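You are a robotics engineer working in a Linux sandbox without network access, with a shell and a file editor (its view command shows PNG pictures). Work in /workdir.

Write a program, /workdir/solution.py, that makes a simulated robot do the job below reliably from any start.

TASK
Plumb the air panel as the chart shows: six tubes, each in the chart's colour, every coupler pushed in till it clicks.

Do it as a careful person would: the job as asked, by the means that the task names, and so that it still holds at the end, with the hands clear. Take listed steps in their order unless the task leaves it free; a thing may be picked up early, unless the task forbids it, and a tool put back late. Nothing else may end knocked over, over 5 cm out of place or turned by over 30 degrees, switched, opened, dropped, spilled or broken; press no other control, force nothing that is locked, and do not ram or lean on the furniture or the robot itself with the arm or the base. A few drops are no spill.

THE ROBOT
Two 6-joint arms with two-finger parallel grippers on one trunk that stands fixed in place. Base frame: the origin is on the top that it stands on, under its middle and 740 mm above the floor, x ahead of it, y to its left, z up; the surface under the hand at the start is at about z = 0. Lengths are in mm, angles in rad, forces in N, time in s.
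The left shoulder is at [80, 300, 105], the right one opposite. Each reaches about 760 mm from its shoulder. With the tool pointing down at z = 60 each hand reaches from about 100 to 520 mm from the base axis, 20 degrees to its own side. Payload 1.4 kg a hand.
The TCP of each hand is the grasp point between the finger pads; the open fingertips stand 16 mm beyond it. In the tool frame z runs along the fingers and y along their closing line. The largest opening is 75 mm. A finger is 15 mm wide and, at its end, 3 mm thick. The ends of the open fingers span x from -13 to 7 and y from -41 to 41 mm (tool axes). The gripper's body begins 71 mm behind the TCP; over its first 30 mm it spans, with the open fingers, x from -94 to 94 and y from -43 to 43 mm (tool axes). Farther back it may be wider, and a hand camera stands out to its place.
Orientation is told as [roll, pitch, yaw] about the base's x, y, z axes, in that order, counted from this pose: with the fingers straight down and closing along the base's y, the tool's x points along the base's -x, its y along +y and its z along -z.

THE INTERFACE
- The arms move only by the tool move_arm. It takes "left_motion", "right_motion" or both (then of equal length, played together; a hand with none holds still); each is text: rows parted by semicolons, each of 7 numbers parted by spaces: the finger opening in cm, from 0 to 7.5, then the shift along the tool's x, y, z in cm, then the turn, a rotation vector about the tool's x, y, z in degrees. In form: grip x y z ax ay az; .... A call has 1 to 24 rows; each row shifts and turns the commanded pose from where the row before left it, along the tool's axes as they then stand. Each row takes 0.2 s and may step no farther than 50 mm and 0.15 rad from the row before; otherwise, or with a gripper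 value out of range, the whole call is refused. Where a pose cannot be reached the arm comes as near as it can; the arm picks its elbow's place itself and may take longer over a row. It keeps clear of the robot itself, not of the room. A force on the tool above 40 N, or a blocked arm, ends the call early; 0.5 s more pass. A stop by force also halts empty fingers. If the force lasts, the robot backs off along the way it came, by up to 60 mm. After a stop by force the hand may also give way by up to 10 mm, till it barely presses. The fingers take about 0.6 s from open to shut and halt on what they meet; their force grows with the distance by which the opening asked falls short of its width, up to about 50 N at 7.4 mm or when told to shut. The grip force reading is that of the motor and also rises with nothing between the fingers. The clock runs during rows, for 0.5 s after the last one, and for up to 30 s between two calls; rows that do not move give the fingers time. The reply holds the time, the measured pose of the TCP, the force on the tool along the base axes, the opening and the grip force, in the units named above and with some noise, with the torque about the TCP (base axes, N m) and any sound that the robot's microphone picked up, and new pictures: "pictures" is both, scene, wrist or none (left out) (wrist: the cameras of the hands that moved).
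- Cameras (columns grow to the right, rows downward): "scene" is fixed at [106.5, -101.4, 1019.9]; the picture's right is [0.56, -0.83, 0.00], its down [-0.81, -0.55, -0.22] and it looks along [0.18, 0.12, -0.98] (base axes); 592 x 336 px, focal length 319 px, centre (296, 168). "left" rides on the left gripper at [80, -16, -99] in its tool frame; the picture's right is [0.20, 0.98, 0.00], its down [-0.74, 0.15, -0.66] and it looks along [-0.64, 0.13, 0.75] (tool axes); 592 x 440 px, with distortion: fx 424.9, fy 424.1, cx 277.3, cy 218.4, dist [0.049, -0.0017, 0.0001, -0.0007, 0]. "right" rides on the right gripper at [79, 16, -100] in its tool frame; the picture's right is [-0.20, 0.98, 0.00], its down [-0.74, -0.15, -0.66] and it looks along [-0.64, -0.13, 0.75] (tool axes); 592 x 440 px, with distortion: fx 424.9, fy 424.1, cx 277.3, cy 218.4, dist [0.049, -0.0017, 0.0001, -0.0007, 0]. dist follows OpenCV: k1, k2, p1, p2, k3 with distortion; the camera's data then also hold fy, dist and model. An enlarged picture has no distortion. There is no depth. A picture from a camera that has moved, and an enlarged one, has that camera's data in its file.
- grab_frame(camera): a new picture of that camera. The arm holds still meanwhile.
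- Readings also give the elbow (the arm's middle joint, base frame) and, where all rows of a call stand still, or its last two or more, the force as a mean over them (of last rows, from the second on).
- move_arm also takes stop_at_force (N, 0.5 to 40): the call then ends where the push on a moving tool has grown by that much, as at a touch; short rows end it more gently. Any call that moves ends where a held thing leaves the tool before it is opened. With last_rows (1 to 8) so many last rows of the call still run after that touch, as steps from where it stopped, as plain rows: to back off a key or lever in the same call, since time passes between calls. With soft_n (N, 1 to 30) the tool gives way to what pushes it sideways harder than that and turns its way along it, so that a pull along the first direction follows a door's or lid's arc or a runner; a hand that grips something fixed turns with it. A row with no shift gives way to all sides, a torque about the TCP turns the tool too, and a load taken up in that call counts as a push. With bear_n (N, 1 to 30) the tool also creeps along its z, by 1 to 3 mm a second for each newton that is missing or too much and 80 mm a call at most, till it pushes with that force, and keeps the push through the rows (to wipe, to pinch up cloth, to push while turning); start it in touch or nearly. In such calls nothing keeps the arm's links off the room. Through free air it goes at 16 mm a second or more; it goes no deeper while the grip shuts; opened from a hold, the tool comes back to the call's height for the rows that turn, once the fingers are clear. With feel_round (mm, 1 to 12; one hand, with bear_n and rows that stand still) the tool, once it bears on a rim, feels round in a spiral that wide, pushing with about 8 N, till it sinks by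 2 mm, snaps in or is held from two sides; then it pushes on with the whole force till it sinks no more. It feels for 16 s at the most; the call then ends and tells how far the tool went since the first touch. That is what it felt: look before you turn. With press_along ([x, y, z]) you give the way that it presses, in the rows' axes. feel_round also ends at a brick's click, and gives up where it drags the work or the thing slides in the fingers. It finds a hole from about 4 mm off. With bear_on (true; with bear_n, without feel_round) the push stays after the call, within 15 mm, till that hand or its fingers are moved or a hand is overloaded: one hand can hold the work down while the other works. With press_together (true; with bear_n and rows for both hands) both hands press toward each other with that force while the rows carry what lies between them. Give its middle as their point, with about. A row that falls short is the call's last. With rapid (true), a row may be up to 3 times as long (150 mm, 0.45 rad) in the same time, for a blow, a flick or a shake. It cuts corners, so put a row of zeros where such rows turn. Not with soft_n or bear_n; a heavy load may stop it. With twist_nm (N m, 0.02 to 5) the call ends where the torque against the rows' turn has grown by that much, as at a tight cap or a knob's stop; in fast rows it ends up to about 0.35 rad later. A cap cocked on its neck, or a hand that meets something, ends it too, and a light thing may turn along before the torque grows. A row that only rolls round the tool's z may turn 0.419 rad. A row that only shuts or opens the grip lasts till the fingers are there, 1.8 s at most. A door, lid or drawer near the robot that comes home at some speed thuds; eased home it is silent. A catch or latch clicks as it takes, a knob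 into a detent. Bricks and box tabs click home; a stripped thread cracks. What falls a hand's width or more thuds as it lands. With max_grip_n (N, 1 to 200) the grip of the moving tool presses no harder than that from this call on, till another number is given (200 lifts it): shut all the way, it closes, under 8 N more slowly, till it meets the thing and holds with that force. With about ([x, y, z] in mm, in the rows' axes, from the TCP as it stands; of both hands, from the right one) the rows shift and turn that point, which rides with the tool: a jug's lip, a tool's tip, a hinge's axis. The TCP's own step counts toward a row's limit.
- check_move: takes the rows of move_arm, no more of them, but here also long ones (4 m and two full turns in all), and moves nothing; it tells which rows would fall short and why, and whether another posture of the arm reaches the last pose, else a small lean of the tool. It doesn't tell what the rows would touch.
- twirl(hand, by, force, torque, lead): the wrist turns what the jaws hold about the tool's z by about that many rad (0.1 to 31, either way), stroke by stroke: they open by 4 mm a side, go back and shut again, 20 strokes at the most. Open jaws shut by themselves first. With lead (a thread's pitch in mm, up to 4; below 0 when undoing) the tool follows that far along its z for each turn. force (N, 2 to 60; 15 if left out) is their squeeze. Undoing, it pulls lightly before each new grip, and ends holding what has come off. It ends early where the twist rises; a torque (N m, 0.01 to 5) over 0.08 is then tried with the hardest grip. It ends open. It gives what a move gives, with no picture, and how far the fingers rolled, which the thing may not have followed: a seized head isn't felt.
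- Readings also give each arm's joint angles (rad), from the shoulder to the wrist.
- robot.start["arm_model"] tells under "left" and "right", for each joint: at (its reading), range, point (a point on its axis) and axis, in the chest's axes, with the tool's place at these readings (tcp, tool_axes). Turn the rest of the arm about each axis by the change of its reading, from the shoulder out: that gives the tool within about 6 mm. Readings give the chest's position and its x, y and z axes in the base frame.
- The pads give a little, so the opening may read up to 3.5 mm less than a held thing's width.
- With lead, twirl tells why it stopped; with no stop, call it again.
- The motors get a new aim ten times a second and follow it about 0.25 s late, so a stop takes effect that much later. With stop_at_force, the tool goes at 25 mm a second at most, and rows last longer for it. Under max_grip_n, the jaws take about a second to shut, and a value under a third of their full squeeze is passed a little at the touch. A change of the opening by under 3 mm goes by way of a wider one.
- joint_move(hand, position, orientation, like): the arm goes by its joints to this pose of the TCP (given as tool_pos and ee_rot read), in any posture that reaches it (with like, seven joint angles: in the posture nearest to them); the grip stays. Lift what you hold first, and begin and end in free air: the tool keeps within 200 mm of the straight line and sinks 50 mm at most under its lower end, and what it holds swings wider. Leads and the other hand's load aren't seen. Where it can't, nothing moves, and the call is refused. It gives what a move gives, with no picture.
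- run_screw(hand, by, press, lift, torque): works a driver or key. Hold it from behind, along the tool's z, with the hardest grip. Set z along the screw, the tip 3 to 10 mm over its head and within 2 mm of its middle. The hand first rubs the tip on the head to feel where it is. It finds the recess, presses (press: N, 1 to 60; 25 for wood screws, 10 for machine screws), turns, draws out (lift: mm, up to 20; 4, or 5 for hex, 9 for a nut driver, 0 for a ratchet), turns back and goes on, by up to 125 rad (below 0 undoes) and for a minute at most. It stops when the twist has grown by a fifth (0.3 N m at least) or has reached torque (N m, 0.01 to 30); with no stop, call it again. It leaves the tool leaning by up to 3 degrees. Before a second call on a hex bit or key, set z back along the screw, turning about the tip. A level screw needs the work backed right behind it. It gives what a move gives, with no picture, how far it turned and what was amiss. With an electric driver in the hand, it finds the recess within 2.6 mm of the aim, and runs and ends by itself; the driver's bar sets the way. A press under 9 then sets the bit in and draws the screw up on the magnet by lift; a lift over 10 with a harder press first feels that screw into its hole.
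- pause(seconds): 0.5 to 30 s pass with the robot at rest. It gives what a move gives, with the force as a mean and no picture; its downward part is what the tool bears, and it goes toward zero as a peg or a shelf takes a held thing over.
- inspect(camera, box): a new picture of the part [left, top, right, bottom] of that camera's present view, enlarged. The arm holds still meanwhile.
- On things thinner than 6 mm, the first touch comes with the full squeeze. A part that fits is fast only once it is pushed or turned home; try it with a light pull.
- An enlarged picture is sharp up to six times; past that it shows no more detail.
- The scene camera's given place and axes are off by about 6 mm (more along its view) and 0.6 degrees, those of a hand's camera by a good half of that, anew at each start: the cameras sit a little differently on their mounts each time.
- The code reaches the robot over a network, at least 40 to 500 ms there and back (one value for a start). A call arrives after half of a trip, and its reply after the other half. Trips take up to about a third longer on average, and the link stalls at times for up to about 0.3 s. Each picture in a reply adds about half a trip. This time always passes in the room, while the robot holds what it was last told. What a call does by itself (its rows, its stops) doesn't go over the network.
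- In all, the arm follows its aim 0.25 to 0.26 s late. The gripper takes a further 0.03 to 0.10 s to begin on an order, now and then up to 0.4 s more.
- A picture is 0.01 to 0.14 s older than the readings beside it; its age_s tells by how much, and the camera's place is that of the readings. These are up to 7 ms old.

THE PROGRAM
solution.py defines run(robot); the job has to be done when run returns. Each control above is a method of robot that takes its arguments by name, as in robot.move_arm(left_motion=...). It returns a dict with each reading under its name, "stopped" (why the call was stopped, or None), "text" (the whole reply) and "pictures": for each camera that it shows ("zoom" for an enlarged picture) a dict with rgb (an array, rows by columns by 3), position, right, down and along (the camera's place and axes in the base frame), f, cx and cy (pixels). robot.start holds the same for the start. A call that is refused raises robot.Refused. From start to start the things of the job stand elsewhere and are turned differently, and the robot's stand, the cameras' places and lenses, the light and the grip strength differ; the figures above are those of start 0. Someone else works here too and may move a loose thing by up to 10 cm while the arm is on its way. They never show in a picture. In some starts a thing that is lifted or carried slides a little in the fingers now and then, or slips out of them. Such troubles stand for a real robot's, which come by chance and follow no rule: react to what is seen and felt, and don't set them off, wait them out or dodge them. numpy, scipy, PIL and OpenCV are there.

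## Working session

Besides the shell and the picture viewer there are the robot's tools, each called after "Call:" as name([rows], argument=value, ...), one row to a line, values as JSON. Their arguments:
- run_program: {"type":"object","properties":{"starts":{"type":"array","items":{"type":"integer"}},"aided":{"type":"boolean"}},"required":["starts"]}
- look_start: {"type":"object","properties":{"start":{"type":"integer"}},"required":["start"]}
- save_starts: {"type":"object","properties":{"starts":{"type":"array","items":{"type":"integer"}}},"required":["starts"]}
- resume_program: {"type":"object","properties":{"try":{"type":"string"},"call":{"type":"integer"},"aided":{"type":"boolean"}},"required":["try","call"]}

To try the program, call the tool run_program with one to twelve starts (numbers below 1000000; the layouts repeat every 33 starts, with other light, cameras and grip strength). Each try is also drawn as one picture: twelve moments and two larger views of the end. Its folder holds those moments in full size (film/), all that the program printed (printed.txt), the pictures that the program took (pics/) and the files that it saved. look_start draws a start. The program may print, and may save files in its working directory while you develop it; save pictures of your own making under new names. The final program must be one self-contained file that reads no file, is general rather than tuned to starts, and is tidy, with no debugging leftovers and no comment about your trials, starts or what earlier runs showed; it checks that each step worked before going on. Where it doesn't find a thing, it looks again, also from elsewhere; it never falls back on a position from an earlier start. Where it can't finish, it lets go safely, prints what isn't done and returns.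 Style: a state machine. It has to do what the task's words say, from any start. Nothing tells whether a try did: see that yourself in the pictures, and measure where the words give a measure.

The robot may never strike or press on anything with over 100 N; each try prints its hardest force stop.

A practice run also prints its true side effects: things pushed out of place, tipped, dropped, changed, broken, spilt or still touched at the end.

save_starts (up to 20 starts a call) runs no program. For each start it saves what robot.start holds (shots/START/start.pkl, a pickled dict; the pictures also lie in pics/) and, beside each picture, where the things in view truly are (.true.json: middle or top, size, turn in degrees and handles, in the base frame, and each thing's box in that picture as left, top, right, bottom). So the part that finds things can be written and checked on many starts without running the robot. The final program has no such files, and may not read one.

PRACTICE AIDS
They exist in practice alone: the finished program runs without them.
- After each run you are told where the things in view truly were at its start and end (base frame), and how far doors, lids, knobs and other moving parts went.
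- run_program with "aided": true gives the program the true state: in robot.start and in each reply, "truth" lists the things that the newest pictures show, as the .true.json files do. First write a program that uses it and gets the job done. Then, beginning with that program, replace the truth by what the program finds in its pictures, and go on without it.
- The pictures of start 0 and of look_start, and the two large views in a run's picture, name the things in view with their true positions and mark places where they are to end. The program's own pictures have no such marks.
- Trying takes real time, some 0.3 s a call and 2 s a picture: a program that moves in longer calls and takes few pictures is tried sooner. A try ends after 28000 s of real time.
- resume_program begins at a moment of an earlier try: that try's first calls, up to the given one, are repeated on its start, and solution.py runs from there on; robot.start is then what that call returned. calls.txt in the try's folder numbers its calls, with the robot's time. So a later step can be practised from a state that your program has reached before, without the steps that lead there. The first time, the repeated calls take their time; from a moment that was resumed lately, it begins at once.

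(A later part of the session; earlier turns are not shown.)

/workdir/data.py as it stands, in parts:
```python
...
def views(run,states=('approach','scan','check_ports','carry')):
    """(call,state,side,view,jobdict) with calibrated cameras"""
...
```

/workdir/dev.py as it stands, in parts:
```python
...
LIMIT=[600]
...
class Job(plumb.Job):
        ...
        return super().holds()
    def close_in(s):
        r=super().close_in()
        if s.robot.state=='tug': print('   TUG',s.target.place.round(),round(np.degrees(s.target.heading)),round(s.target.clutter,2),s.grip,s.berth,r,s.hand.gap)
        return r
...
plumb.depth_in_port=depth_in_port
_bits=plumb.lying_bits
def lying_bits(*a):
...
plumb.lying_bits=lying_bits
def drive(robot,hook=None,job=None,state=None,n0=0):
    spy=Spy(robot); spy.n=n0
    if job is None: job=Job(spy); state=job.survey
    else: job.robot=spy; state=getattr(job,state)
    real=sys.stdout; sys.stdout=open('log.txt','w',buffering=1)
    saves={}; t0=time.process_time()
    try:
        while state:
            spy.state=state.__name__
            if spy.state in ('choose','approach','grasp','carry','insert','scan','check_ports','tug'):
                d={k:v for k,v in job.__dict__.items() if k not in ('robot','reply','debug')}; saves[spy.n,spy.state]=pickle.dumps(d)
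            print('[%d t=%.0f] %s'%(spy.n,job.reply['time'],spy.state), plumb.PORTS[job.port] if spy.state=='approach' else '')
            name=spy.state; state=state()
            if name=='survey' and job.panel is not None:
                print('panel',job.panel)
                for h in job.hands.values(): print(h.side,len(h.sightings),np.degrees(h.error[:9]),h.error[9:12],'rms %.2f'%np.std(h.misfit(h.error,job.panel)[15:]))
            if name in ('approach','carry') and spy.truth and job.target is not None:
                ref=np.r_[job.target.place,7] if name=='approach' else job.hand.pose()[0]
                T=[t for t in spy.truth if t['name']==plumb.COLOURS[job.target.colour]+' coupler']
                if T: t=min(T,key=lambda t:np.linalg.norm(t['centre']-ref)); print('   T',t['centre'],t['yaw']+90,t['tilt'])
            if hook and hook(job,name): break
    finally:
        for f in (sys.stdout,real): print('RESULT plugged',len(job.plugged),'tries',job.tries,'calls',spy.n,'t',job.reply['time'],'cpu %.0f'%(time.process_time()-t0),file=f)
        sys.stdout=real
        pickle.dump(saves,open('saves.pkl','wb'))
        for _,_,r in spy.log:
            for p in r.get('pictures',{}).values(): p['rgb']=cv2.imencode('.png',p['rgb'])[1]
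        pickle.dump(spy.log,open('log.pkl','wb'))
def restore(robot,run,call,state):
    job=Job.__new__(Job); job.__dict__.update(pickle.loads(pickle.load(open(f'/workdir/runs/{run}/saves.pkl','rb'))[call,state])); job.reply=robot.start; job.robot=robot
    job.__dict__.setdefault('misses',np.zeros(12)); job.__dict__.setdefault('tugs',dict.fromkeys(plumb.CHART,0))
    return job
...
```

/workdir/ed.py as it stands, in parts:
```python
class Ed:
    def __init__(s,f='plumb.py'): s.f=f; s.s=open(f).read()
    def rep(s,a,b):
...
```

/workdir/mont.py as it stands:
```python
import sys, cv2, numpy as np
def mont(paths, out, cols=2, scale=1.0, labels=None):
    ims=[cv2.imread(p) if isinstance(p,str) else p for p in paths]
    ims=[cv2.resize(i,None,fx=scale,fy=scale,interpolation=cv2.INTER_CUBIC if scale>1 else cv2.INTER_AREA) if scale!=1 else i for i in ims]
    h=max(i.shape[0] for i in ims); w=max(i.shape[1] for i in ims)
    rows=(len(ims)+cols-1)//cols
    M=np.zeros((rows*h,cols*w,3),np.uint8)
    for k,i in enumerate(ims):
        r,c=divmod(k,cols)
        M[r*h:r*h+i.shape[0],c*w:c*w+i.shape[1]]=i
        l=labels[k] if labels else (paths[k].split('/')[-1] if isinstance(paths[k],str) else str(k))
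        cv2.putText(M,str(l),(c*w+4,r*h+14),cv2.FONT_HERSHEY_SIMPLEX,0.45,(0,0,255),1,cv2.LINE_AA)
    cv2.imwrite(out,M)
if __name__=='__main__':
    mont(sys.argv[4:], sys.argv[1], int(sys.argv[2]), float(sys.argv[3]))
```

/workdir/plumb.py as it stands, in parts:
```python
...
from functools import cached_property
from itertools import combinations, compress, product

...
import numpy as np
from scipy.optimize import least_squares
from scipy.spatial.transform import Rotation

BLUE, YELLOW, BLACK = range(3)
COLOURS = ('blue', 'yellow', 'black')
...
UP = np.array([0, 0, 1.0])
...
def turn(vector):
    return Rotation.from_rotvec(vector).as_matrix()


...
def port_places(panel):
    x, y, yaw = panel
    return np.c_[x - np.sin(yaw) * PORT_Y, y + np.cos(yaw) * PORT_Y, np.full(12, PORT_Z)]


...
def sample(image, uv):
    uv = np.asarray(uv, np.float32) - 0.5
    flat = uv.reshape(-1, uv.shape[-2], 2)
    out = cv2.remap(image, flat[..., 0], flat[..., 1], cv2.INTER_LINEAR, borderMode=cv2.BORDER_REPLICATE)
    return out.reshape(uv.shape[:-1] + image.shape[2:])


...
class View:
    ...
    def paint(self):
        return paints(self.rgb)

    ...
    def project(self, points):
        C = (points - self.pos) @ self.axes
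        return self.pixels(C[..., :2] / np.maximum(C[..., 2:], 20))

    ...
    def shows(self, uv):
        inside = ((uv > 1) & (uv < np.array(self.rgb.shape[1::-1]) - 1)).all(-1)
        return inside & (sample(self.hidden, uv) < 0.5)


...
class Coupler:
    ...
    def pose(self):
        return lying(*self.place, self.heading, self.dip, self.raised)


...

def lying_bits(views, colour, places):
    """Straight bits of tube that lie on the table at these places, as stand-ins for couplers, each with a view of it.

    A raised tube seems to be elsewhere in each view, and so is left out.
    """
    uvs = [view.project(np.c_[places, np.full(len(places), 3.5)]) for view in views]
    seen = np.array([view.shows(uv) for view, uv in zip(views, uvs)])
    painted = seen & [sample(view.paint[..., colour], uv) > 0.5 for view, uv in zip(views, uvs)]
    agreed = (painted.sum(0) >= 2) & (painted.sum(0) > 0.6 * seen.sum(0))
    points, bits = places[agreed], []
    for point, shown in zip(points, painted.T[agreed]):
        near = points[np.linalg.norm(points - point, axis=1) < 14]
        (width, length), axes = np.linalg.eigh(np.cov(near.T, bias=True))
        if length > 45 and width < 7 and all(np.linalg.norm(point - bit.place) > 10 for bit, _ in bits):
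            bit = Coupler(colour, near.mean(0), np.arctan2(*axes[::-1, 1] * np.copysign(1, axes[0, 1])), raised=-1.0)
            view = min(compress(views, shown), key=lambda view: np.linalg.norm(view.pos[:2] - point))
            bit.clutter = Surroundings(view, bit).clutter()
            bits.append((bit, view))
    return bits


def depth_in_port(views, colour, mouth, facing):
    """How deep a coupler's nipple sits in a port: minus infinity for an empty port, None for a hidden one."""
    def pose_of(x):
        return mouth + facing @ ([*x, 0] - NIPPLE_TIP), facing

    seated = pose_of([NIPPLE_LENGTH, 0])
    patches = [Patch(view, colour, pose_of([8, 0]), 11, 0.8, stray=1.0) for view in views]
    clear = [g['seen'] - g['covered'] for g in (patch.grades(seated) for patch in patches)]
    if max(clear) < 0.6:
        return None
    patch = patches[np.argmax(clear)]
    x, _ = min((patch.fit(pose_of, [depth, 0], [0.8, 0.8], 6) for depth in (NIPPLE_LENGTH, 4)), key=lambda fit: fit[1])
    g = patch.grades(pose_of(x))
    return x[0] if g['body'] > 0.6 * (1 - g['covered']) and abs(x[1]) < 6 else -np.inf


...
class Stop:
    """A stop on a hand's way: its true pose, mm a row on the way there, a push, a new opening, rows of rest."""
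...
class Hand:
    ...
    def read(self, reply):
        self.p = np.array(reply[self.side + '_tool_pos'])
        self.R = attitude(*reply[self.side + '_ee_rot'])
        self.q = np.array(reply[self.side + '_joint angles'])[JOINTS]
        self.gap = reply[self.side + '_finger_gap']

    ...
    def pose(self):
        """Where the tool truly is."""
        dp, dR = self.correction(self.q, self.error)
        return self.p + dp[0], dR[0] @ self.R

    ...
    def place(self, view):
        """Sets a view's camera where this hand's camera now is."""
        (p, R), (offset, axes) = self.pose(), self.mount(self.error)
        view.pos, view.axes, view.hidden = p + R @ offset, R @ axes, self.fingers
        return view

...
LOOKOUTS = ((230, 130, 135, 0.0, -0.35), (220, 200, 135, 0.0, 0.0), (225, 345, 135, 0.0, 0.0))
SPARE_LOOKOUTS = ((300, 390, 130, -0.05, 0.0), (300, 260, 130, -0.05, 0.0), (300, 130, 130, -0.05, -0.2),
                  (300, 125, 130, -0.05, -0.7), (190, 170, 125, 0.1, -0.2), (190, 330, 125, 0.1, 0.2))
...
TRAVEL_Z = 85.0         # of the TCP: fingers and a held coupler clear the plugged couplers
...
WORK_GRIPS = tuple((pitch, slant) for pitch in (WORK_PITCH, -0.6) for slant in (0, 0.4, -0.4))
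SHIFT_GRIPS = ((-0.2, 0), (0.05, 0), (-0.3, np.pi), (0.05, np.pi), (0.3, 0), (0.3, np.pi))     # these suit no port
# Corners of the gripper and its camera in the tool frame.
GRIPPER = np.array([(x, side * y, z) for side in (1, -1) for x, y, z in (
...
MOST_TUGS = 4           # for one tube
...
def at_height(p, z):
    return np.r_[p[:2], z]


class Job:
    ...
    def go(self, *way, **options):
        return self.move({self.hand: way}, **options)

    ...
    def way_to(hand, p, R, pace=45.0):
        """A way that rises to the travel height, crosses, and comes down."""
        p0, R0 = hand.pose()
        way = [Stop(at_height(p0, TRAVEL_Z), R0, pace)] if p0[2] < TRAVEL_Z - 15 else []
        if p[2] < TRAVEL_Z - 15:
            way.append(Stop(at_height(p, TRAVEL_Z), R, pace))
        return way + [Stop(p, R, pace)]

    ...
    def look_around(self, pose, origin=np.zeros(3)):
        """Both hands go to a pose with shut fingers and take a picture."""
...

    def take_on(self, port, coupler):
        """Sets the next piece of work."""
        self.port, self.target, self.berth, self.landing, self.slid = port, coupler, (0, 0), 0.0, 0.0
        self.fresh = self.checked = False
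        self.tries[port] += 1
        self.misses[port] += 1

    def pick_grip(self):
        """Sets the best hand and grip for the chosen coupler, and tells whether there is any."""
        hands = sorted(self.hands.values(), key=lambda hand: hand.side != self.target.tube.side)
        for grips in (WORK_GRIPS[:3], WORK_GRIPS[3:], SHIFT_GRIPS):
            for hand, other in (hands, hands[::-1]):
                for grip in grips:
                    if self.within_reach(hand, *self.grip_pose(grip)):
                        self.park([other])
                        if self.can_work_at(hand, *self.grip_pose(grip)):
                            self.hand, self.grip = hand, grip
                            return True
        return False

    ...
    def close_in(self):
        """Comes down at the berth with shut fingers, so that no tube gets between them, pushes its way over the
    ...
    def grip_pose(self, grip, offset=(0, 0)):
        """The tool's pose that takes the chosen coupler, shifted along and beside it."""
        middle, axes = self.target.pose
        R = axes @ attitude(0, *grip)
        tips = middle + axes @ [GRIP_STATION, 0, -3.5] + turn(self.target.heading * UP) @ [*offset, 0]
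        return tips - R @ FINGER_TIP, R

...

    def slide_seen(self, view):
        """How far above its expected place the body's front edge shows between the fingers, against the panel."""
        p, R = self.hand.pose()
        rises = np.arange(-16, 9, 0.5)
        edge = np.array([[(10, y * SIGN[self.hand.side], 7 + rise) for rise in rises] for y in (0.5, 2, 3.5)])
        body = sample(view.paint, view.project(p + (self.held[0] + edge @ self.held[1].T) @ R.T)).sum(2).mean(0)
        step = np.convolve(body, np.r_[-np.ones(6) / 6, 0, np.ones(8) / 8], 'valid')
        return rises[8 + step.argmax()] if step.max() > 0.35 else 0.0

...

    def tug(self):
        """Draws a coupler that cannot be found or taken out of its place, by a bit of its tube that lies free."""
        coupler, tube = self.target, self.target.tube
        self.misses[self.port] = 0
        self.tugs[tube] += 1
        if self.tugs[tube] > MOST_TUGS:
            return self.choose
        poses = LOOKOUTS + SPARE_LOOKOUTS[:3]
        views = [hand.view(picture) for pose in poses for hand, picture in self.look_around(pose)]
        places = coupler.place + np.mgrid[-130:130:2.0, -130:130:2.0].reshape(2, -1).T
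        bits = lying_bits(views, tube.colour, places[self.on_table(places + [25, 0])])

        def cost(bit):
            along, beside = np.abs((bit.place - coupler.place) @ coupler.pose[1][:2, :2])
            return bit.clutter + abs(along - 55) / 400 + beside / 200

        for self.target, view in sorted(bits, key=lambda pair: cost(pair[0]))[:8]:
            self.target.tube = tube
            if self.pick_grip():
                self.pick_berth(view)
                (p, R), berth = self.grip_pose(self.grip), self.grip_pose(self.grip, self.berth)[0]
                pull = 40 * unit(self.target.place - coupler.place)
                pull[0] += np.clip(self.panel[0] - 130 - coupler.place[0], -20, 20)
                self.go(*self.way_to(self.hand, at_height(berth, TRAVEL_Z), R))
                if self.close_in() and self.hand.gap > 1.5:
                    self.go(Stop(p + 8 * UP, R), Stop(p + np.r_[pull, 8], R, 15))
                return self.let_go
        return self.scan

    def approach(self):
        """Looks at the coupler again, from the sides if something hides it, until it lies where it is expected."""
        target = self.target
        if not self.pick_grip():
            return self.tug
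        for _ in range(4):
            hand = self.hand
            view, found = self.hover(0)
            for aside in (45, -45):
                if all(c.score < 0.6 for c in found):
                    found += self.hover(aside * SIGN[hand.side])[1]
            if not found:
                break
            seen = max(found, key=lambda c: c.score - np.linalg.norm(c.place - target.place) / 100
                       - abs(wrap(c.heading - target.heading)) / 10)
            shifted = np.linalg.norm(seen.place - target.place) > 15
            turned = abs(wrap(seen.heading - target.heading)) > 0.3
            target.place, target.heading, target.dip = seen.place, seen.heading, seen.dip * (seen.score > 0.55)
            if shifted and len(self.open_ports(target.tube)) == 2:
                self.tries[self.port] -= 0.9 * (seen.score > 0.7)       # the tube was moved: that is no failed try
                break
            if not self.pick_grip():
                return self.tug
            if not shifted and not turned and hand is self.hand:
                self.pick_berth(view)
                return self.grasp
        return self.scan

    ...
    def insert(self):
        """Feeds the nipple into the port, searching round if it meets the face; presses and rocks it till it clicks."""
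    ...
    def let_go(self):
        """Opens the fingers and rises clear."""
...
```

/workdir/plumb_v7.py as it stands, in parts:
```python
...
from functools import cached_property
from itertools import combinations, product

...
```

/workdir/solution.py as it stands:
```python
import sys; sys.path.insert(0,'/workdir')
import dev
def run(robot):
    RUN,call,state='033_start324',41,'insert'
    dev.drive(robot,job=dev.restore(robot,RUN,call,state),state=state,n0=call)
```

```bash
cd /workdir && grep -l "\] tug" runs/*/log.txt; cat > vox.py <<'E'
import sys,data,cv2,time,numpy as np
from plumb import *
from mont import mont
def voxels(views,colour,grid,grow=5):
    own,bare=0,0
    for v in views:
        uv=v.project(grid); seen=v.shows(uv); paint=sample(cv2.dilate(v.paint,cv2.getStructuringElement(cv2.MORPH_ELLIPSE,(grow,grow))),uv)>0.5
        own=own+(seen&paint[...,colour]); bare=bare+(seen&~paint.any(-1))
    return grid[(own>=3)&(bare<=own//5)]
if __name__=='__main__':
  ims=[];lab=[]
  for a in sys.argv[1:]:
    run,call=a.split(':'); call=int(call)
    V=[v for v in data.views(run,('tug',)) if call<v[0]<=call+7]; d=V[0][4]; c=d['target']; views=[v[3] for v in V]
    grid=np.moveaxis(np.mgrid[230:d['panel'][0]-10:3,c.place[1]-200:c.place[1]+200:3,3:50:3],0,-1); grid=grid.reshape(len(grid),-1,3)
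    im=np.full((750,1200,3),255,np.uint8); t=time.time()
    for colour in range(3):
        P=voxels(views,colour,grid,9)
        for p in P[np.argsort(P[:,2])]:
            base=np.array([(255,60,0),(0,200,230),(0,0,0)][colour],float); col=base*(1-p[2]/70)+255*p[2]/70
            cv2.circle(im,(int(600-(p[1]-c.place[1])*3),int((470-p[0])*3)),4,col.tolist(),-1)
    cv2.circle(im,(600,int((470-c.place[0])*3)),14,(0,0,255),2); print(a,len(views),time.time()-t)
    ims.append(im); lab.append(a)
  mont(ims,'v/a.png',3,0.5,lab)
E
grep -H "\] tug" runs/03[0-2]*/log.txt | head -20
```

```text
runs/030_start235/log.txt
runs/031_start135/log.txt
runs/032_start264/log.txt
runs/032_start267/log.txt
runs/032_start269/log.txt
runs/032_start271/log.txt
runs/032_start273/log.txt
runs/032_start278/log.txt
runs/032_start283/log.txt
runs/032_start286/log.txt
runs/033_start314/log.txt
runs/033_start324/log.txt
runs/034_start324/log.txt
runs/030_start235/log.txt:[187 t=335] tug 
runs/031_start135/log.txt:[194 t=351] tug 
runs/031_start135/log.txt:[216 t=385] tug 
runs/031_start135/log.txt:[244 t=431] tug 
runs/032_start264/log.txt:[201 t=403] tug 
runs/032_start264/log.txt:[273 t=532] tug 
runs/032_start264/log.txt:[311 t=595] tug 
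runs/032_start267/log.txt:[193 t=341] tug 
runs/032_start269/log.txt:[187 t=337] tug 
runs/032_start269/log.txt:[308 t=546] tug 
runs/032_start271/log.txt:[172 t=328] tug 
runs/032_start271/log.txt:[253 t=482] tug 
runs/032_start273/log.txt:[141 t=246] tug 
runs/032_start278/log.txt:[221 t=400] tug 
runs/032_start278/log.txt:[262 t=463] tug 
runs/032_start278/log.txt:[303 t=525] tug 
runs/032_start278/log.txt:[327 t=560] tug 
runs/032_start283/log.txt:[89 t=172] tug 
runs/032_start283/log.txt:[210 t=381] tug 
runs/032_start286/log.txt:[96 t=181] tug 
```

```bash
cd /workdir && python3 vox.py 034_start324:81 033_start324:77 030_start235:187 031_start135:194 032_start264:201 032_start267:193 032_start269:187 032_start273:141 032_start278:221
```

```text
034_start324:81 12 1.7492930889129639
033_start324:77 12 1.7376394271850586
030_start235:187 12 1.913339614868164
031_start135:194 12 1.6680018901824951
032_start264:201 12 1.743760585784912
032_start267:193 12 1.7442002296447754
032_start269:187 12 1.654909372329712
032_start273:141 12 1.854365587234497
032_start278:221 12 1.8876254558563232
```

View /workdir/v/a.png

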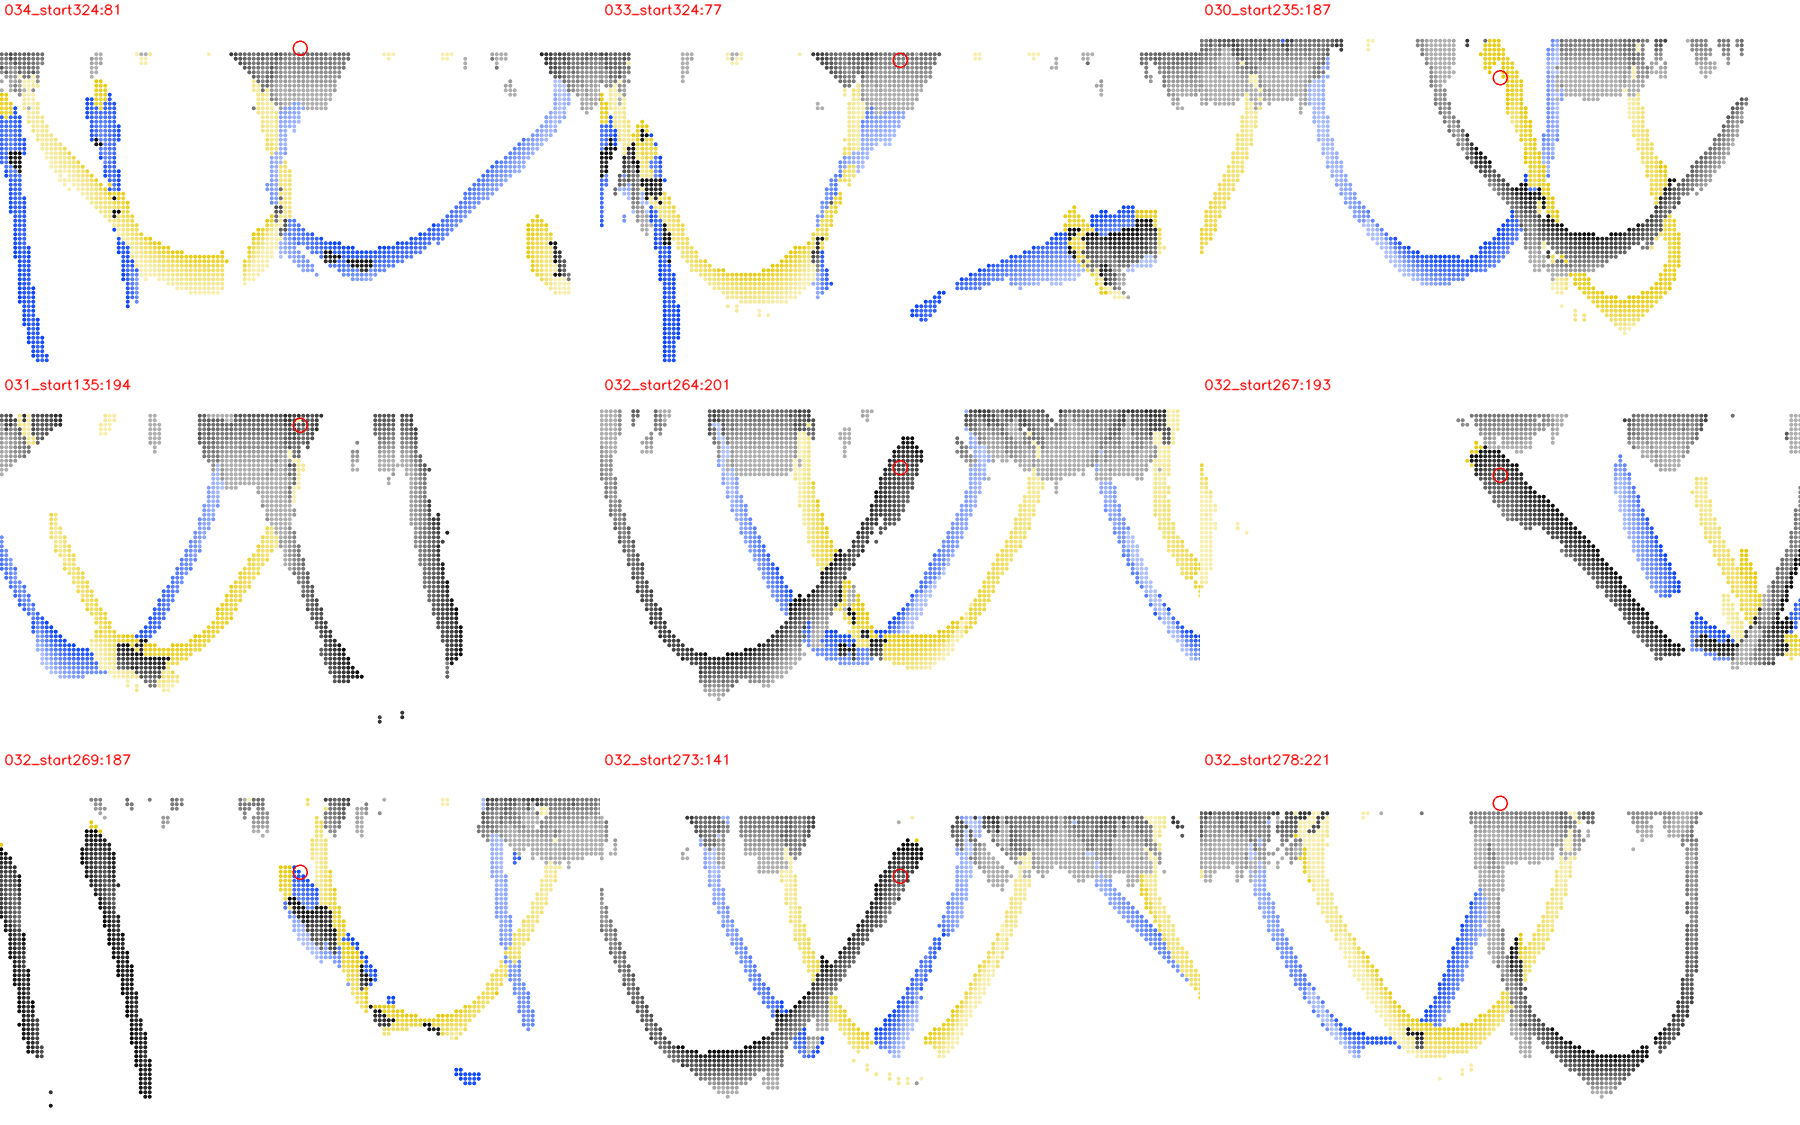

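```bash
cd /workdir && python3 - <<'E'
s=open('plumb.py').read()
a=s.index('def lying_bits('); b=s.index('def depth_in_port(')
s=s[:a]+'''def tube_points(views, grid):
    """For each colour, the points of a grid at which all views show that colour, or another tube that hides it."""
    own = bare = 0
    for view in views:
        uv = view.project(grid)
        painted, seen = sample(cv2.dilate(view.paint, np.ones((7, 7))), uv) > 0.5, view.shows(uv)
        own, bare = own + (painted & seen[..., None]), bare + (seen & ~painted.any(-1))
    return [grid[(count >= 2) & (bare <= count // 5)] for count in np.moveaxis(own, -1, 0)]


def tube_bits(clouds, colour, start):
    """Straight bits of tube as stand-ins for couplers, each with its distance along the tube from a start.

    Gaps in the tube count many times, so other tubes of the colour seem far away.
    """
    cloud, everything = clouds[colour], np.vstack(clouds)
    nodes = np.vstack([start, cloud[np.unique(cloud[:, :2] // 7, axis=0, return_index=True)[1], :2]])
    steps = np.linalg.norm(nodes[:, None] - nodes, axis=2)
    steps[0] = steps[:, 0] = np.maximum(steps[0] - 35, 1)
    bits = []
    for node, distance in zip(nodes, dijkstra(steps + steps ** 3 / 600, indices=0) + 35):
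        near = cloud[np.linalg.norm(cloud[:, :2] - node, axis=1) < 18]
        if len(near) > 20:
            (width, length), axes = np.linalg.eigh(np.cov(near[:, :2].T))
            (x, y, z), way = near.mean(0), axes[:, 1] * np.copysign(1, axes[0, 1])
            along, beside = np.abs((everything[:, :2] - [x, y]) @ np.c_[way, axes[:, 0]]).T
            clutter = np.sum((along < 18) & (beside < 24)) / len(near) - 1
            if length > max(3 * width, 60):
                bit = Coupler(colour, np.array([x, y]), np.arctan2(*way[::-1]), raised=max(z - 18, -1), clutter=clutter)
                bits.append((bit, distance))
    return bits


'''+s[b:]
s=s.replace("from scipy.optimize import least_squares\n","from scipy.optimize import least_squares\nfrom scipy.sparse.csgraph import dijkstra\n")
open('plumb.py','w').write(s)
d=open('dev.py').read()
a=d.index('_bits=plumb.lying_bits'); b=d.index('def drive(')
open('dev.py','w').write(d[:a]+d[b:])
E
cat > vox.py <<'E'
import sys,data,cv2,time,numpy as np
from plumb import *
from mont import mont
ims=[];lab=[]
for a in sys.argv[1:]:
    run,call=a.split(':'); call=int(call)
    A=data.views(run,('tug','scan')); V=[v for v in A if call<v[0]<=call+7 and v[1]=='tug']; d=V[0][4]; c=d['target']; views=[v[3] for v in V]
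    S=[v for v in A if call-7<=v[0]<=call and v[1]=='scan']
    if len(S)>=12: views+=[v[3] for v in S[-6:]]
    t=time.time()
    grid=np.stack(np.mgrid[220:d['panel'][0]-45:3,c.place[1]-200:c.place[1]+200:3,3:46:3],-1); grid=grid.reshape(len(grid),-1,3)
    clouds=tube_points(views,grid)
    im=np.full((750,1200,3),255,np.uint8); px=lambda p:(int(600-(p[1]-c.place[1])*3),int((470-p[0])*3))
    for colour,P in enumerate(clouds):
        for p in P[np.argsort(P[:,2])]:
            base=np.array([(255,60,0),(0,200,230),(0,0,0)][colour],float); col=base*(1-p[2]/70)+255*p[2]/70
            cv2.circle(im,px(p),4,col.tolist(),-1)
    pl=[p for p in c.tube.ports if p in d['plugged']]
    start,want=(c.place,45) if c.score or not pl else (port_places(d['panel'])[pl[0],:2]-[30,0],300)
    bits=sorted(tube_bits(clouds,c.colour,start),key=lambda b:max(b[0].clutter,0)+abs(b[1]-want)/200)
    for i,(b,dist) in enumerate(bits[:4]):
        w=b.pose[1][:2,1]*15; cv2.line(im,px(b.place-w),px(b.place+w),(0,0,255) if i==0 else (0,180,0),5 if i==0 else 2)
    cv2.circle(im,px(start),14,(0,0,255),2); print(a,COLOURS[c.colour],len(views),'%.1f'%(time.time()-t),[(int(x),round(b.clutter,2),int(b.raised)) for b,x in bits[:4]])
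    ims.append(im); lab.append(a+' '+COLOURS[c.colour])
mont(ims,'v/a.png',3,0.5,lab)
E
python3 vox.py 034_start324:81 034_start324:102 033_start324:77 030_start235:187 031_start135:194 032_start264:201 032_start267:193 032_start269:187 032_start273:141 032_start278:221 032_start283:89 032_start286:96
```

```text
034_start324:81 blue 12 1.6 [(169, 0.26, -1), (156, 0.36, -1), (188, 0.26, -1), (192, 0.25, -1)]
034_start324:102 blue 18 3.0 [(144, 0.15, 1), (140, 0.18, 1), (143, 0.24, 0), (152, 0.25, -1)]
033_start324:77 blue 12 1.2 [(47, 0.67, 16), (49, 0.67, 16), (81, 0.6, 17), (191, 0.1, 0)]
030_start235:187 yellow 12 1.4 [(36, 0.11, -1), (36, 0.12, -1), (36, 0.13, -1), (36, 0.22, -1)]
031_start135:194 black 12 1.1 [(116, 0.05, 6), (128, 0.0, 2), (117, 0.07, 6), (134, 0.0, 0)]
032_start264:201 black 12 1.4 [(38, 0.08, 2), (36, 0.15, 2), (36, 0.25, -1), (41, 0.29, 2)]
032_start267:193 black 12 1.3 [(47, 0.07, -1), (60, 0.02, -1), (42, 0.09, -1), (73, 0.0, -1)]
032_start269:187 blue 12 1.2 [(220, 0.03, -1), (214, 0.07, -1), (217, 0.08, -1), (208, 0.13, -1)]
032_start273:141 black 12 1.3 [(46, 0.02, -1), (42, 0.03, -1), (38, 0.02, -1), (55, 0.02, -1)]
032_start278:221 black 12 0.9 [(183, 0.09, 1), (205, 0.03, -1), (196, 0.08, -1), (189, 0.12, 1)]
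032_start283:89 yellow 12 0.9 [(80, 0.11, -1), (89, 0.06, -1), (95, 0.08, -1), (83, 0.14, -1)]
032_start286:96 blue 12 1.2 [(47, 0.19, -1), (54, 0.2, -1), (91, 0.03, -1), (48, 0.24, -1)]
```

View /workdir/v/a.png

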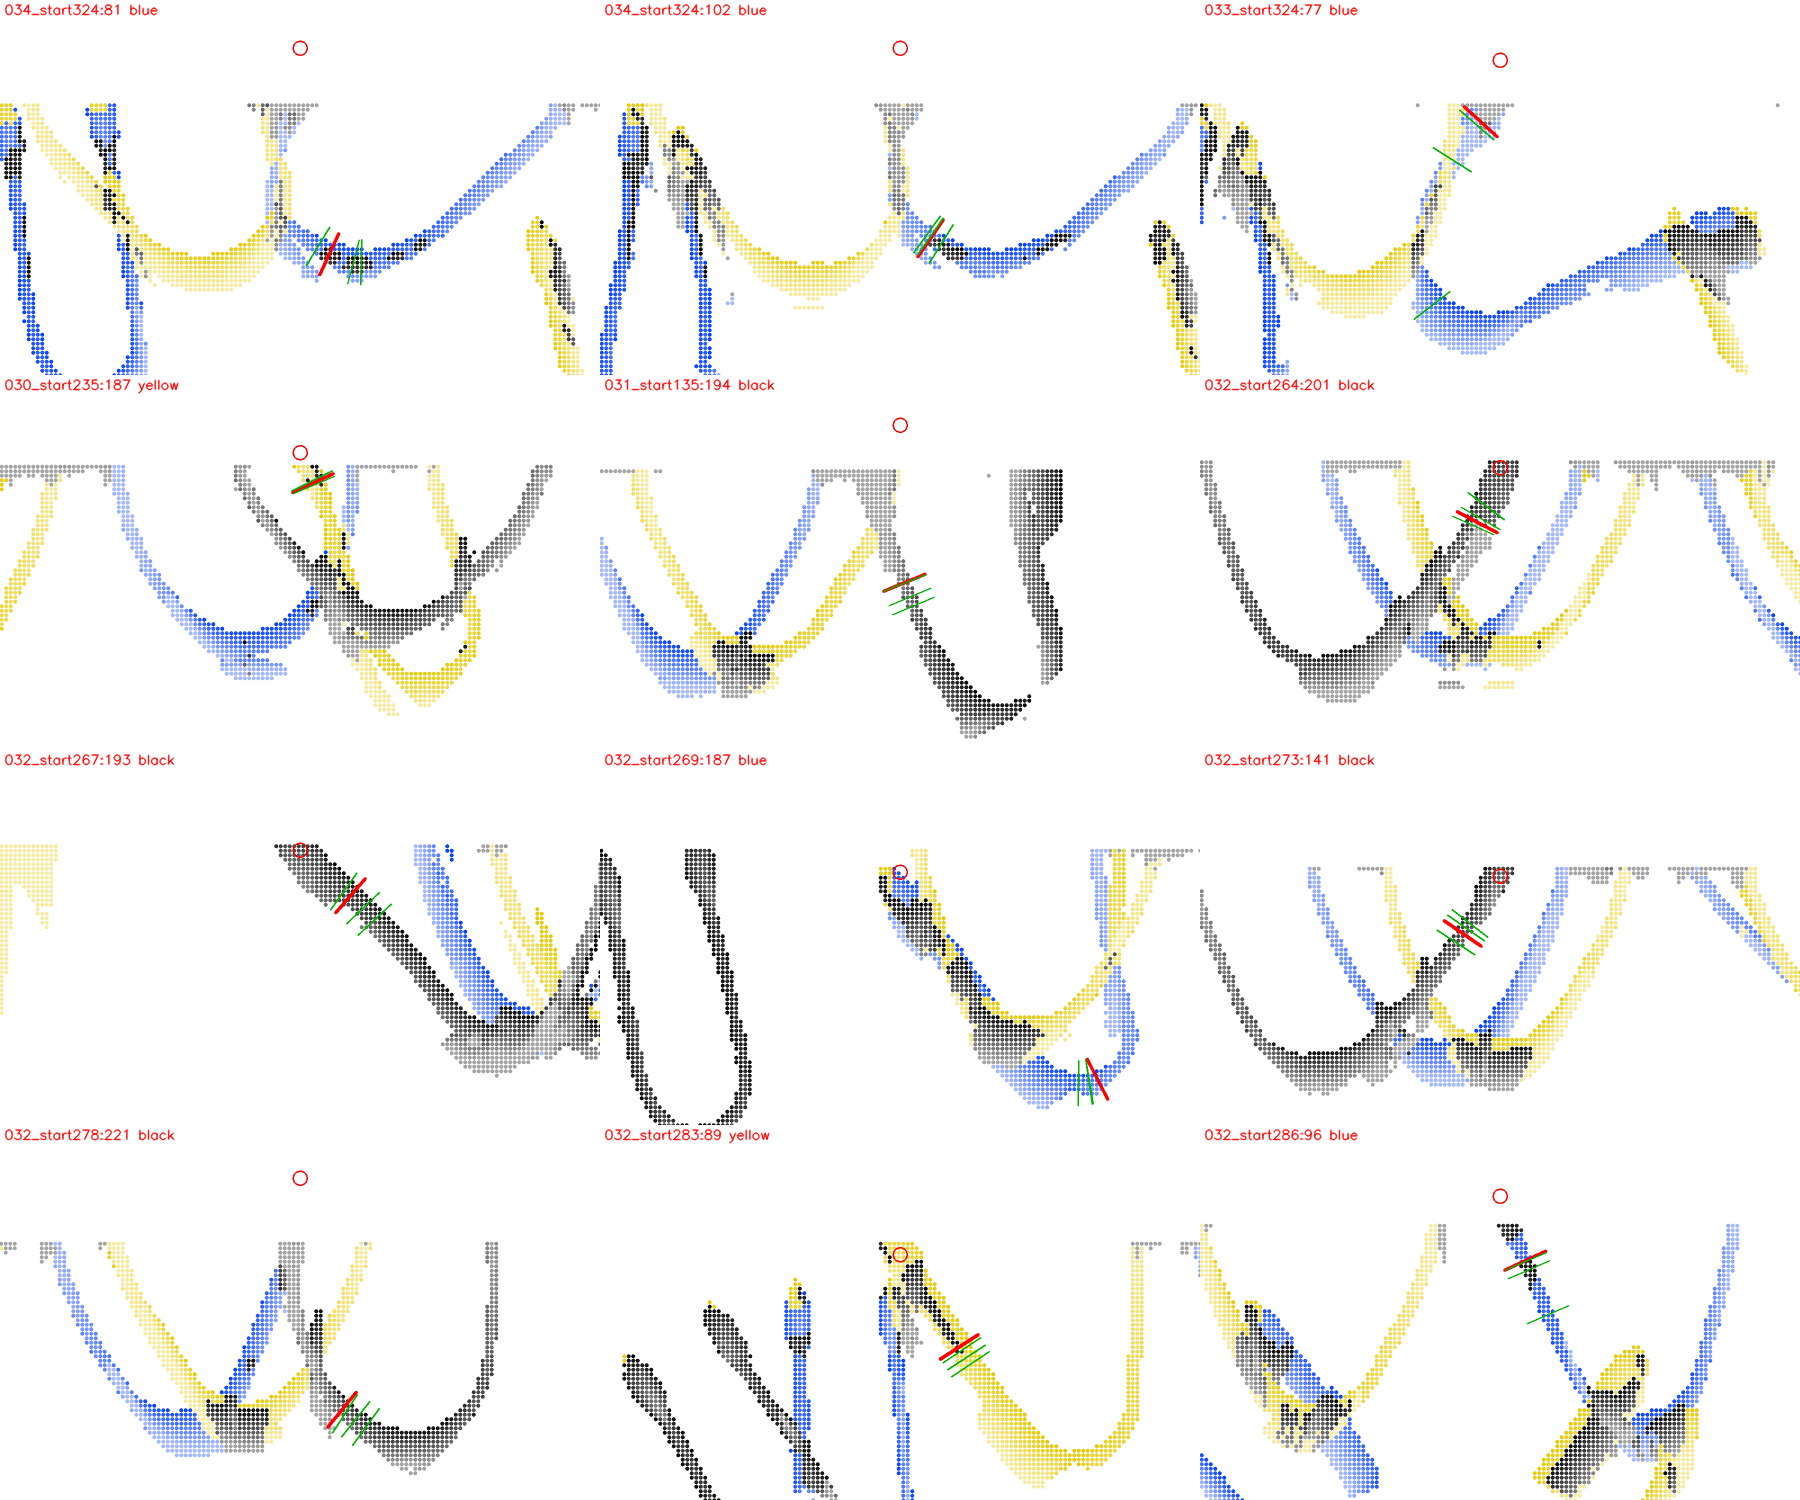

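```bash
cd /workdir && python3 - <<'E'
s=open('plumb.py').read()
a=s.index('def tube_bits('); b=s.index('def depth_in_port(')
s=s[:a]+'''def way_along(places, end):
    """How far places on a tube are from one of its couplers. Gaps count many times, so other tubes seem far away."""
    nodes = np.vstack([end, places])
    steps = np.linalg.norm(nodes[:, None] - nodes, axis=2)
    steps[0] = steps[:, 0] = np.maximum(steps[0] - 35, 1)
    return 35 + dijkstra(steps + steps ** 3 / 600, indices=0)[1:]


def bit_of_tube(clouds, colour, place):
    """The tube at this place as a stand-in for a coupler, or None if it has no clear direction."""
    near = clouds[colour][np.linalg.norm(clouds[colour][:, :2] - place, axis=1) < 18]
    (width, length), axes = np.linalg.eigh(np.cov(near[:, :2].T, bias=True))
    if len(near) < 20 or length < max(3 * width, 60):
        return None
    middle, (dx, dy) = near.mean(0), axes[:, 1] * np.copysign(1, axes[0, 1])
    beside, along = np.abs((np.vstack(clouds) - middle)[:, :2] @ axes).T
    clutter = max(np.sum((along < 18) & (beside < 24)) / len(near) - 1, 0)
    return Coupler(colour, middle[:2], np.arctan2(dy, dx), raised=max(middle[2] - 18, -1), clutter=clutter)


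'''+s[b:]
a=s.index('    def tug(self):'); b=s.index('    def approach(self):')
s=s[:a]+'''    def tug(self):
        """Draws a coupler that cannot be found or taken out of its place, by the nearest free bit of its tube."""
        coupler, tube = self.target, self.target.tube
        self.misses[self.port] = 0
        self.tugs[tube] += 1
        if self.tugs[tube] > MOST_TUGS:
            return self.choose
        anchors = [port_places(self.panel)[port, :2] - [20, 0] for port in tube.ports if port in self.plugged]
        spots = 70 * np.array([turn(angle * UP)[:2, 0] for angle in np.linspace(0, 2 * np.pi, 24, endpoint=False)])

        def merit(spot):
            taut = sum(max(np.linalg.norm(spot - anchor) - max(np.linalg.norm(self.target.place - anchor), 160), 0)
                       for anchor in anchors)
            return np.linalg.norm(spot - coupler.place) - max(spot[0], self.panel[0] - 150) / 2 - 2 * taut

        for self.target in self.free_bits(coupler, anchors)[:10]:
            self.target.tube = tube
            if self.pick_grip(TUG_GRIPS):
                p, R = self.grip_pose(self.grip)
                pull = np.r_[max(self.target.place + spots, key=merit) - self.target.place, 8]
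                self.go(*self.way_to(self.hand, at_height(p, TRAVEL_Z), R), Stop(p + 45 * UP, R, opening=34, wait=1),
                        Stop(p, R, 12, wait=1), Stop(opening=0, wait=2))
                if 1.5 < self.hand.gap < 8:
                    self.go(Stop(p + 8 * UP, R), Stop(p + pull, R, 15))
                return self.let_go
        return self.scan

'''+s[b:]
s=s.replace('''    def take_on(self, port, coupler):''','''    def free_bits(self, coupler, anchors):
        """Looks for bits of a coupler's tube: first those that lie free, near it and far from a plugged end."""
        views = [hand.view(picture) for pose in LOOKOUTS + SPARE_LOOKOUTS for hand, picture in self.look_around(pose)]
        face, y = self.panel[0], coupler.place[1]
        clouds = tube_points(views, np.stack(np.mgrid[face - 240:face - 45:3, y - 230:y + 230:3, 3:46:3], -1))
        places = clouds[coupler.colour][:, :2]
        places = places[np.unique(places // 7, axis=0, return_index=True)[1]]
        costs = way_along(places, coupler.place) / (200 if coupler.score else 2000)
        for anchor in anchors:
            costs += np.maximum(260 - way_along(places, anchor), 0) / 150
        bits = [(bit_of_tube(clouds, coupler.colour, place), cost) for place, cost in zip(places, costs) if cost < 3]
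        return [bit for bit, _ in sorted(((bit, cost + 2 * bit.clutter) for bit, cost in bits if bit), key=lambda x: x[1])]

    def take_on(self, port, coupler):''')
s=s.replace('''    def pick_grip(self):
        """Sets the best hand and grip for the chosen coupler, and tells whether there is any."""''','''    def pick_grip(self, choices=(WORK_GRIPS[:3], WORK_GRIPS[3:], SHIFT_GRIPS)):
        """Sets the best hand and grip for the chosen coupler, and tells whether there is any."""''')
s=s.replace("for grips in (WORK_GRIPS[:3], WORK_GRIPS[3:], SHIFT_GRIPS):","for grips in choices:")
s=s.replace("# Corners of the gripper and its camera","TUG_GRIPS = (SHIFT_GRIPS, WORK_GRIPS[:3])\n# Corners of the gripper and its camera")
s=s.replace("from itertools import combinations, compress, product","from itertools import combinations, product")
open('plumb.py','w').write(s)
d=open('dev.py').read()
a=d.index('    def close_in(s):'); b=d.index('    def slide_seen(')
d=d[:a]+'''    def let_go(s):
        if s.target.score==0: print('   TUG',s.target.place.round(),round(np.degrees(s.target.heading)),'z%d'%s.target.raised,round(s.target.clutter,2),s.grip,s.hand.side[0],'gap',s.hand.gap,'to',s.hand.pose()[0].round())
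        return super().let_go()
'''+d[b:]
open('dev.py','w').write(d)
E
cat > res.py <<'E'
import sys
run,call,state=sys.argv[1:4]; stop=sys.argv[4] if len(sys.argv)>4 else 'False'
open('solution.py','w').write(f'''import sys; sys.path.insert(0,'/workdir')
import dev
def run(robot):
    dev.LIMIT[0]=900
    dev.drive(robot,hook=lambda job,name:{stop},job=dev.restore(robot,{run!r},{call},{state!r}),state={state!r},n0={call})
''')
E
python3 - <<'E'
import numpy as np,cv2
a=np.zeros((50,60,3),np.float32); uv=np.zeros((65,153,15,2))
import plumb; print(plumb.sample(a,uv).shape, 65*153)
E
python3 res.py 034_start324 81 tug "6 in job.plugged"
```

```text
(65, 153, 15, 3) 9945
```

Call:
resume_program(try="034_start324", call=81, aided=true)

```text
start 324: the program ran to its end; ended at 648 s after 272 calls; force stops 1, the hardest at 40 N; side effects: none; picture: runs/035_start324/film.png
truly, at the start (base frame, mm): black air tube middle [243.0, 454.0, 4.0]; black coupler middle [351.0, 436.0, 7.0], turned -117.0 degrees; black coupler middle [322.0, 379.0, 7.0], turned -117.0 degrees; blue air tube middle [280.0, 235.0, 4.0]; blue coupler middle [378.0, 282.0, 7.0], turned -82.0 degrees; blue coupler middle [387.0, 218.0, 7.0], turned -82.0 degrees; yellow air tube middle [247.0, 108.0, 6.0]; yellow coupler middle [346.0, 163.0, 7.0], turned -73.0 degrees; yellow coupler middle [349.0, 105.0, 7.0], turned -73.0 degrees; blue air tube middle [253.0, 38.0, 6.0]; blue coupler middle [356.0, 63.0, 7.0], turned -95.0 degrees; blue coupler middle [359.0, 0.0, 7.0], turned -96.0 degrees; yellow air tube middle [209.0, -132.0, 4.0]; yellow coupler middle [302.0, -76.0, 7.0], turned -76.0 degrees; yellow coupler middle [318.0, -138.0, 7.0], turned -76.0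 degrees; black air tube middle [255.0, -212.0, 4.0]
truly, at the end (base frame, mm): black air tube middle [243.0, 454.0, 4.0]; black coupler middle [351.0, 436.0, 7.0], turned -117.0 degrees; black coupler middle [322.0, 379.0, 7.0], turned -117.0 degrees; blue air tube middle [339.0, 234.0, 21.0]; blue coupler middle [435.0, 320.0, 40.0], turned -90.0 degrees; blue coupler middle [435.0, 150.0, 40.0], turned -90.0 degrees; yellow air tube middle [338.0, 183.0, 22.0]; yellow coupler middle [435.0, 270.0, 39.0], turned -90.0 degrees; yellow coupler middle [434.0, 110.0, 40.0], turned -89.0 degrees; blue air tube middle [345.0, -10.0, 25.0]; blue coupler middle [434.0, 70.0, 41.0], turned -89.0 degrees; blue coupler middle [434.0, -90.0, 40.0], turned -91.0 degrees; yellow air tube middle [344.0, -37.0, 21.0]; yellow coupler middle [435.0, 30.0, 40.0], turned -90.0 degrees; yellow coupler middle [434.0, -140.0, 40.0], turned -90.0 degrees; black air tube middle [255.0, -212.0, 4.0]
RESULT plugged 8 tries [0.  1.  1.  0.  1.  1.  8.  1.  0.  1.1 1.  0. ] calls 353 t 647.9 cpu 43
```

```bash
cd /workdir && ALL=1 python3 brief.py 035_start324 | sed 's/ stock \(.*\) stock / stock /' | cut -c1-260; grep -n "   T " runs/035_start324/log.txt
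```

```text
===== 035_start324
[81 t=149] tug
[94 t=174] let_go TUG [306. 78.] 62 z0 0.15 (-0.2, 0) r gap 4.2 to [253. 18. 26.]
[95 t=177] scan stock al352,432/-25 al323,374/-23 ul378,278/6 ul387,214/6 ur336,137/55(0.64,0.34) lr301,-76/13(0.98,0.21) lr316,-139/13 ar359,-205/-9 ar346,-267/-10
[98 t=184] 2A H335,142/57(0.57,0.35) H331,142/58(0.56,0.33)~ H335,140/56(0.57,0.34)~ G(14,14,9) z0.7 g13.0 s-1.5 P14:11,-4,-1 P19:14,-5,-1 P19, -0.14:17,-4,0 P19, -0.16:17,-4,-1 P19, 0.12:11,-8,0 P14:9,-4,5 >> call 120 stopped in row 3 (right hand): the force 
[143 t=262] lay_down
[145 t=264] let_go shake 13.1 [322. 64. 94.]
[147 t=270] scan stock al352,433/-25 al322,375/-24 ul380,279/6 ul386,219/12 ur247,178/-27(0.54,0.10) lr301,-78/13 lr315,-137/13 ar360,-201/-12 ar346,-270/-9
[156 t=291] 2A H248,181/-36(0.35,0.19)(-0.47,0.4) H249,181/-26(0.61,0.08)(-0.47,0.4)dip15~ H251,178/-37(0.5,0.09)dip6l H251,177/-41(0.53,0.08)dip5l~ H251,178/-32(0.55,0.07)dip6l~ G(21,-35,14) z1.5 g12.8 s0.5 P14:9,-2,-1 P19:10,-1,-1 P19, -0.14:10,-2,-1 P19, -0
[220 t=401] lay_down
[222 t=404] let_go shake 14.4 [321. 65. 94.]
[224 t=409] scan stock al353,432/-25 al323,374/-24 ul380,277/9 ul385,214/4 ur420,102/128(0.61,0.04) lr301,-77/13 lr316,-140/13 ar361,-204/-13 ar346,-268/-10
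[227 t=416] 2A
[227 t=416] tug
[240 t=442] let_go TUG [328. 58.] 27 z4 0.01 (-0.2, 0) r gap 3.8 to [272. 5. 30.]
[241 t=445] scan stock al353,432/-25 al323,375/-24 ul380,277/6 ul386,213/4 ur369,50/137(0.65,0.06) lr301,-76/13 lr315,-140/13 ar361,-203/-13 ar346,-268/-10
[244 t=452] 2A
[244 t=452] tug
[257 t=476] let_go TUG [280. 3.] 30 z10 0.01 (-0.2, 0) r gap 4.0 to [255. -69. 35.]
[258 t=478] scan stock al352,432/-24 al323,375/-23 ul379,277/6 ul386,214/4 ur347,-7/-12(0.64,0.02) lr301,-76/13 lr316,-140/13 ar361,-204/-13 ar345,-268/-10
[261 t=485] 2B H305,-77/13 G(7,0,0) z2. g13.0 s-1.0 P14:20,-3,0 snap OK
[274 t=506] END B H332,-145/-55 H330,-150/-54 G z2. g13.0 s1.5 P14:15,-1,0 P19:16,-1,-1 P19, -0.14:18,-1,0 snap OK
[287 t=530] 1A H386,215/7 G z-0.3 g12.8 s0.0 P14:16,0,1 snap OK
[297 t=549] SIDE A H382,278/28 H382,280/29(0.91,0.2) G(-7,14,0) z-0.4 g13.0 s-0.5 P14:15,0,0 snap OK
[310 t=569] 2A H407,0/90dip-4
[313 t=574] tug
[326 t=597] let_go TUG [309. 27.] 22 z21 0.28 (-0.2, 0) r gap 4.2 to [268. -36. 50.]
[327 t=600] scan stock al353,432/-24 al324,375/-23 ur368,1/121(0.61,0.08) ar361,-204/-13 ar346,-269/-10
[330 t=606] 2A H364,6/113(0.57,0.05)(-0.47,-0.4) H366,6/113(0.58,0.02)(-0.47,-0.4)~ G(-42,-7,0) z0.5 g13.4 s-0.5 P14:15,-5,-1 P19:16,-6,-2 P19, -0.14:18,-5,-1 P19, -0.16:18,-5,0 P19, 0.12:10,-8,-2 P14:14,-4,0 P19:16,-6,0 P19, -0.14:19,-4,0 snap OK
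11:   T [335.0, 142.0, 7.0] 58.0 90
16:   T [386.0, 72.0, 39.0] 0.0 92
64:   T [247.0, 184.0, 8.0] -37.0 91
69:   T [387.0, 70.0, 43.0] 0.0 84
114:   T [385.0, 218.0, 7.0] 6.0 90
122:   T [385.0, 218.0, 7.0] 6.0 90
131:   T [302.0, -76.0, 7.0] 14.0 90
136:   T [390.0, 29.0, 41.0] 0.0 91
146:   T [330.0, -144.0, 7.0] -55.0 90
151:   T [391.0, -141.0, 39.0] 0.0 91
162:   T [385.0, 218.0, 7.0] 6.0 90
167:   T [391.0, 153.0, 39.0] 0.0 91
177:   T [380.0, 283.0, 7.0] 29.0 90
182:   T [389.0, 321.0, 42.0] 1.0 91
191:   T [408.0, 2.0, 8.0] 85.0 90
201:   T [371.0, 1.0, 8.0] 119.0 90
206:   T [389.0, 68.0, 43.0] 2.0 94
```

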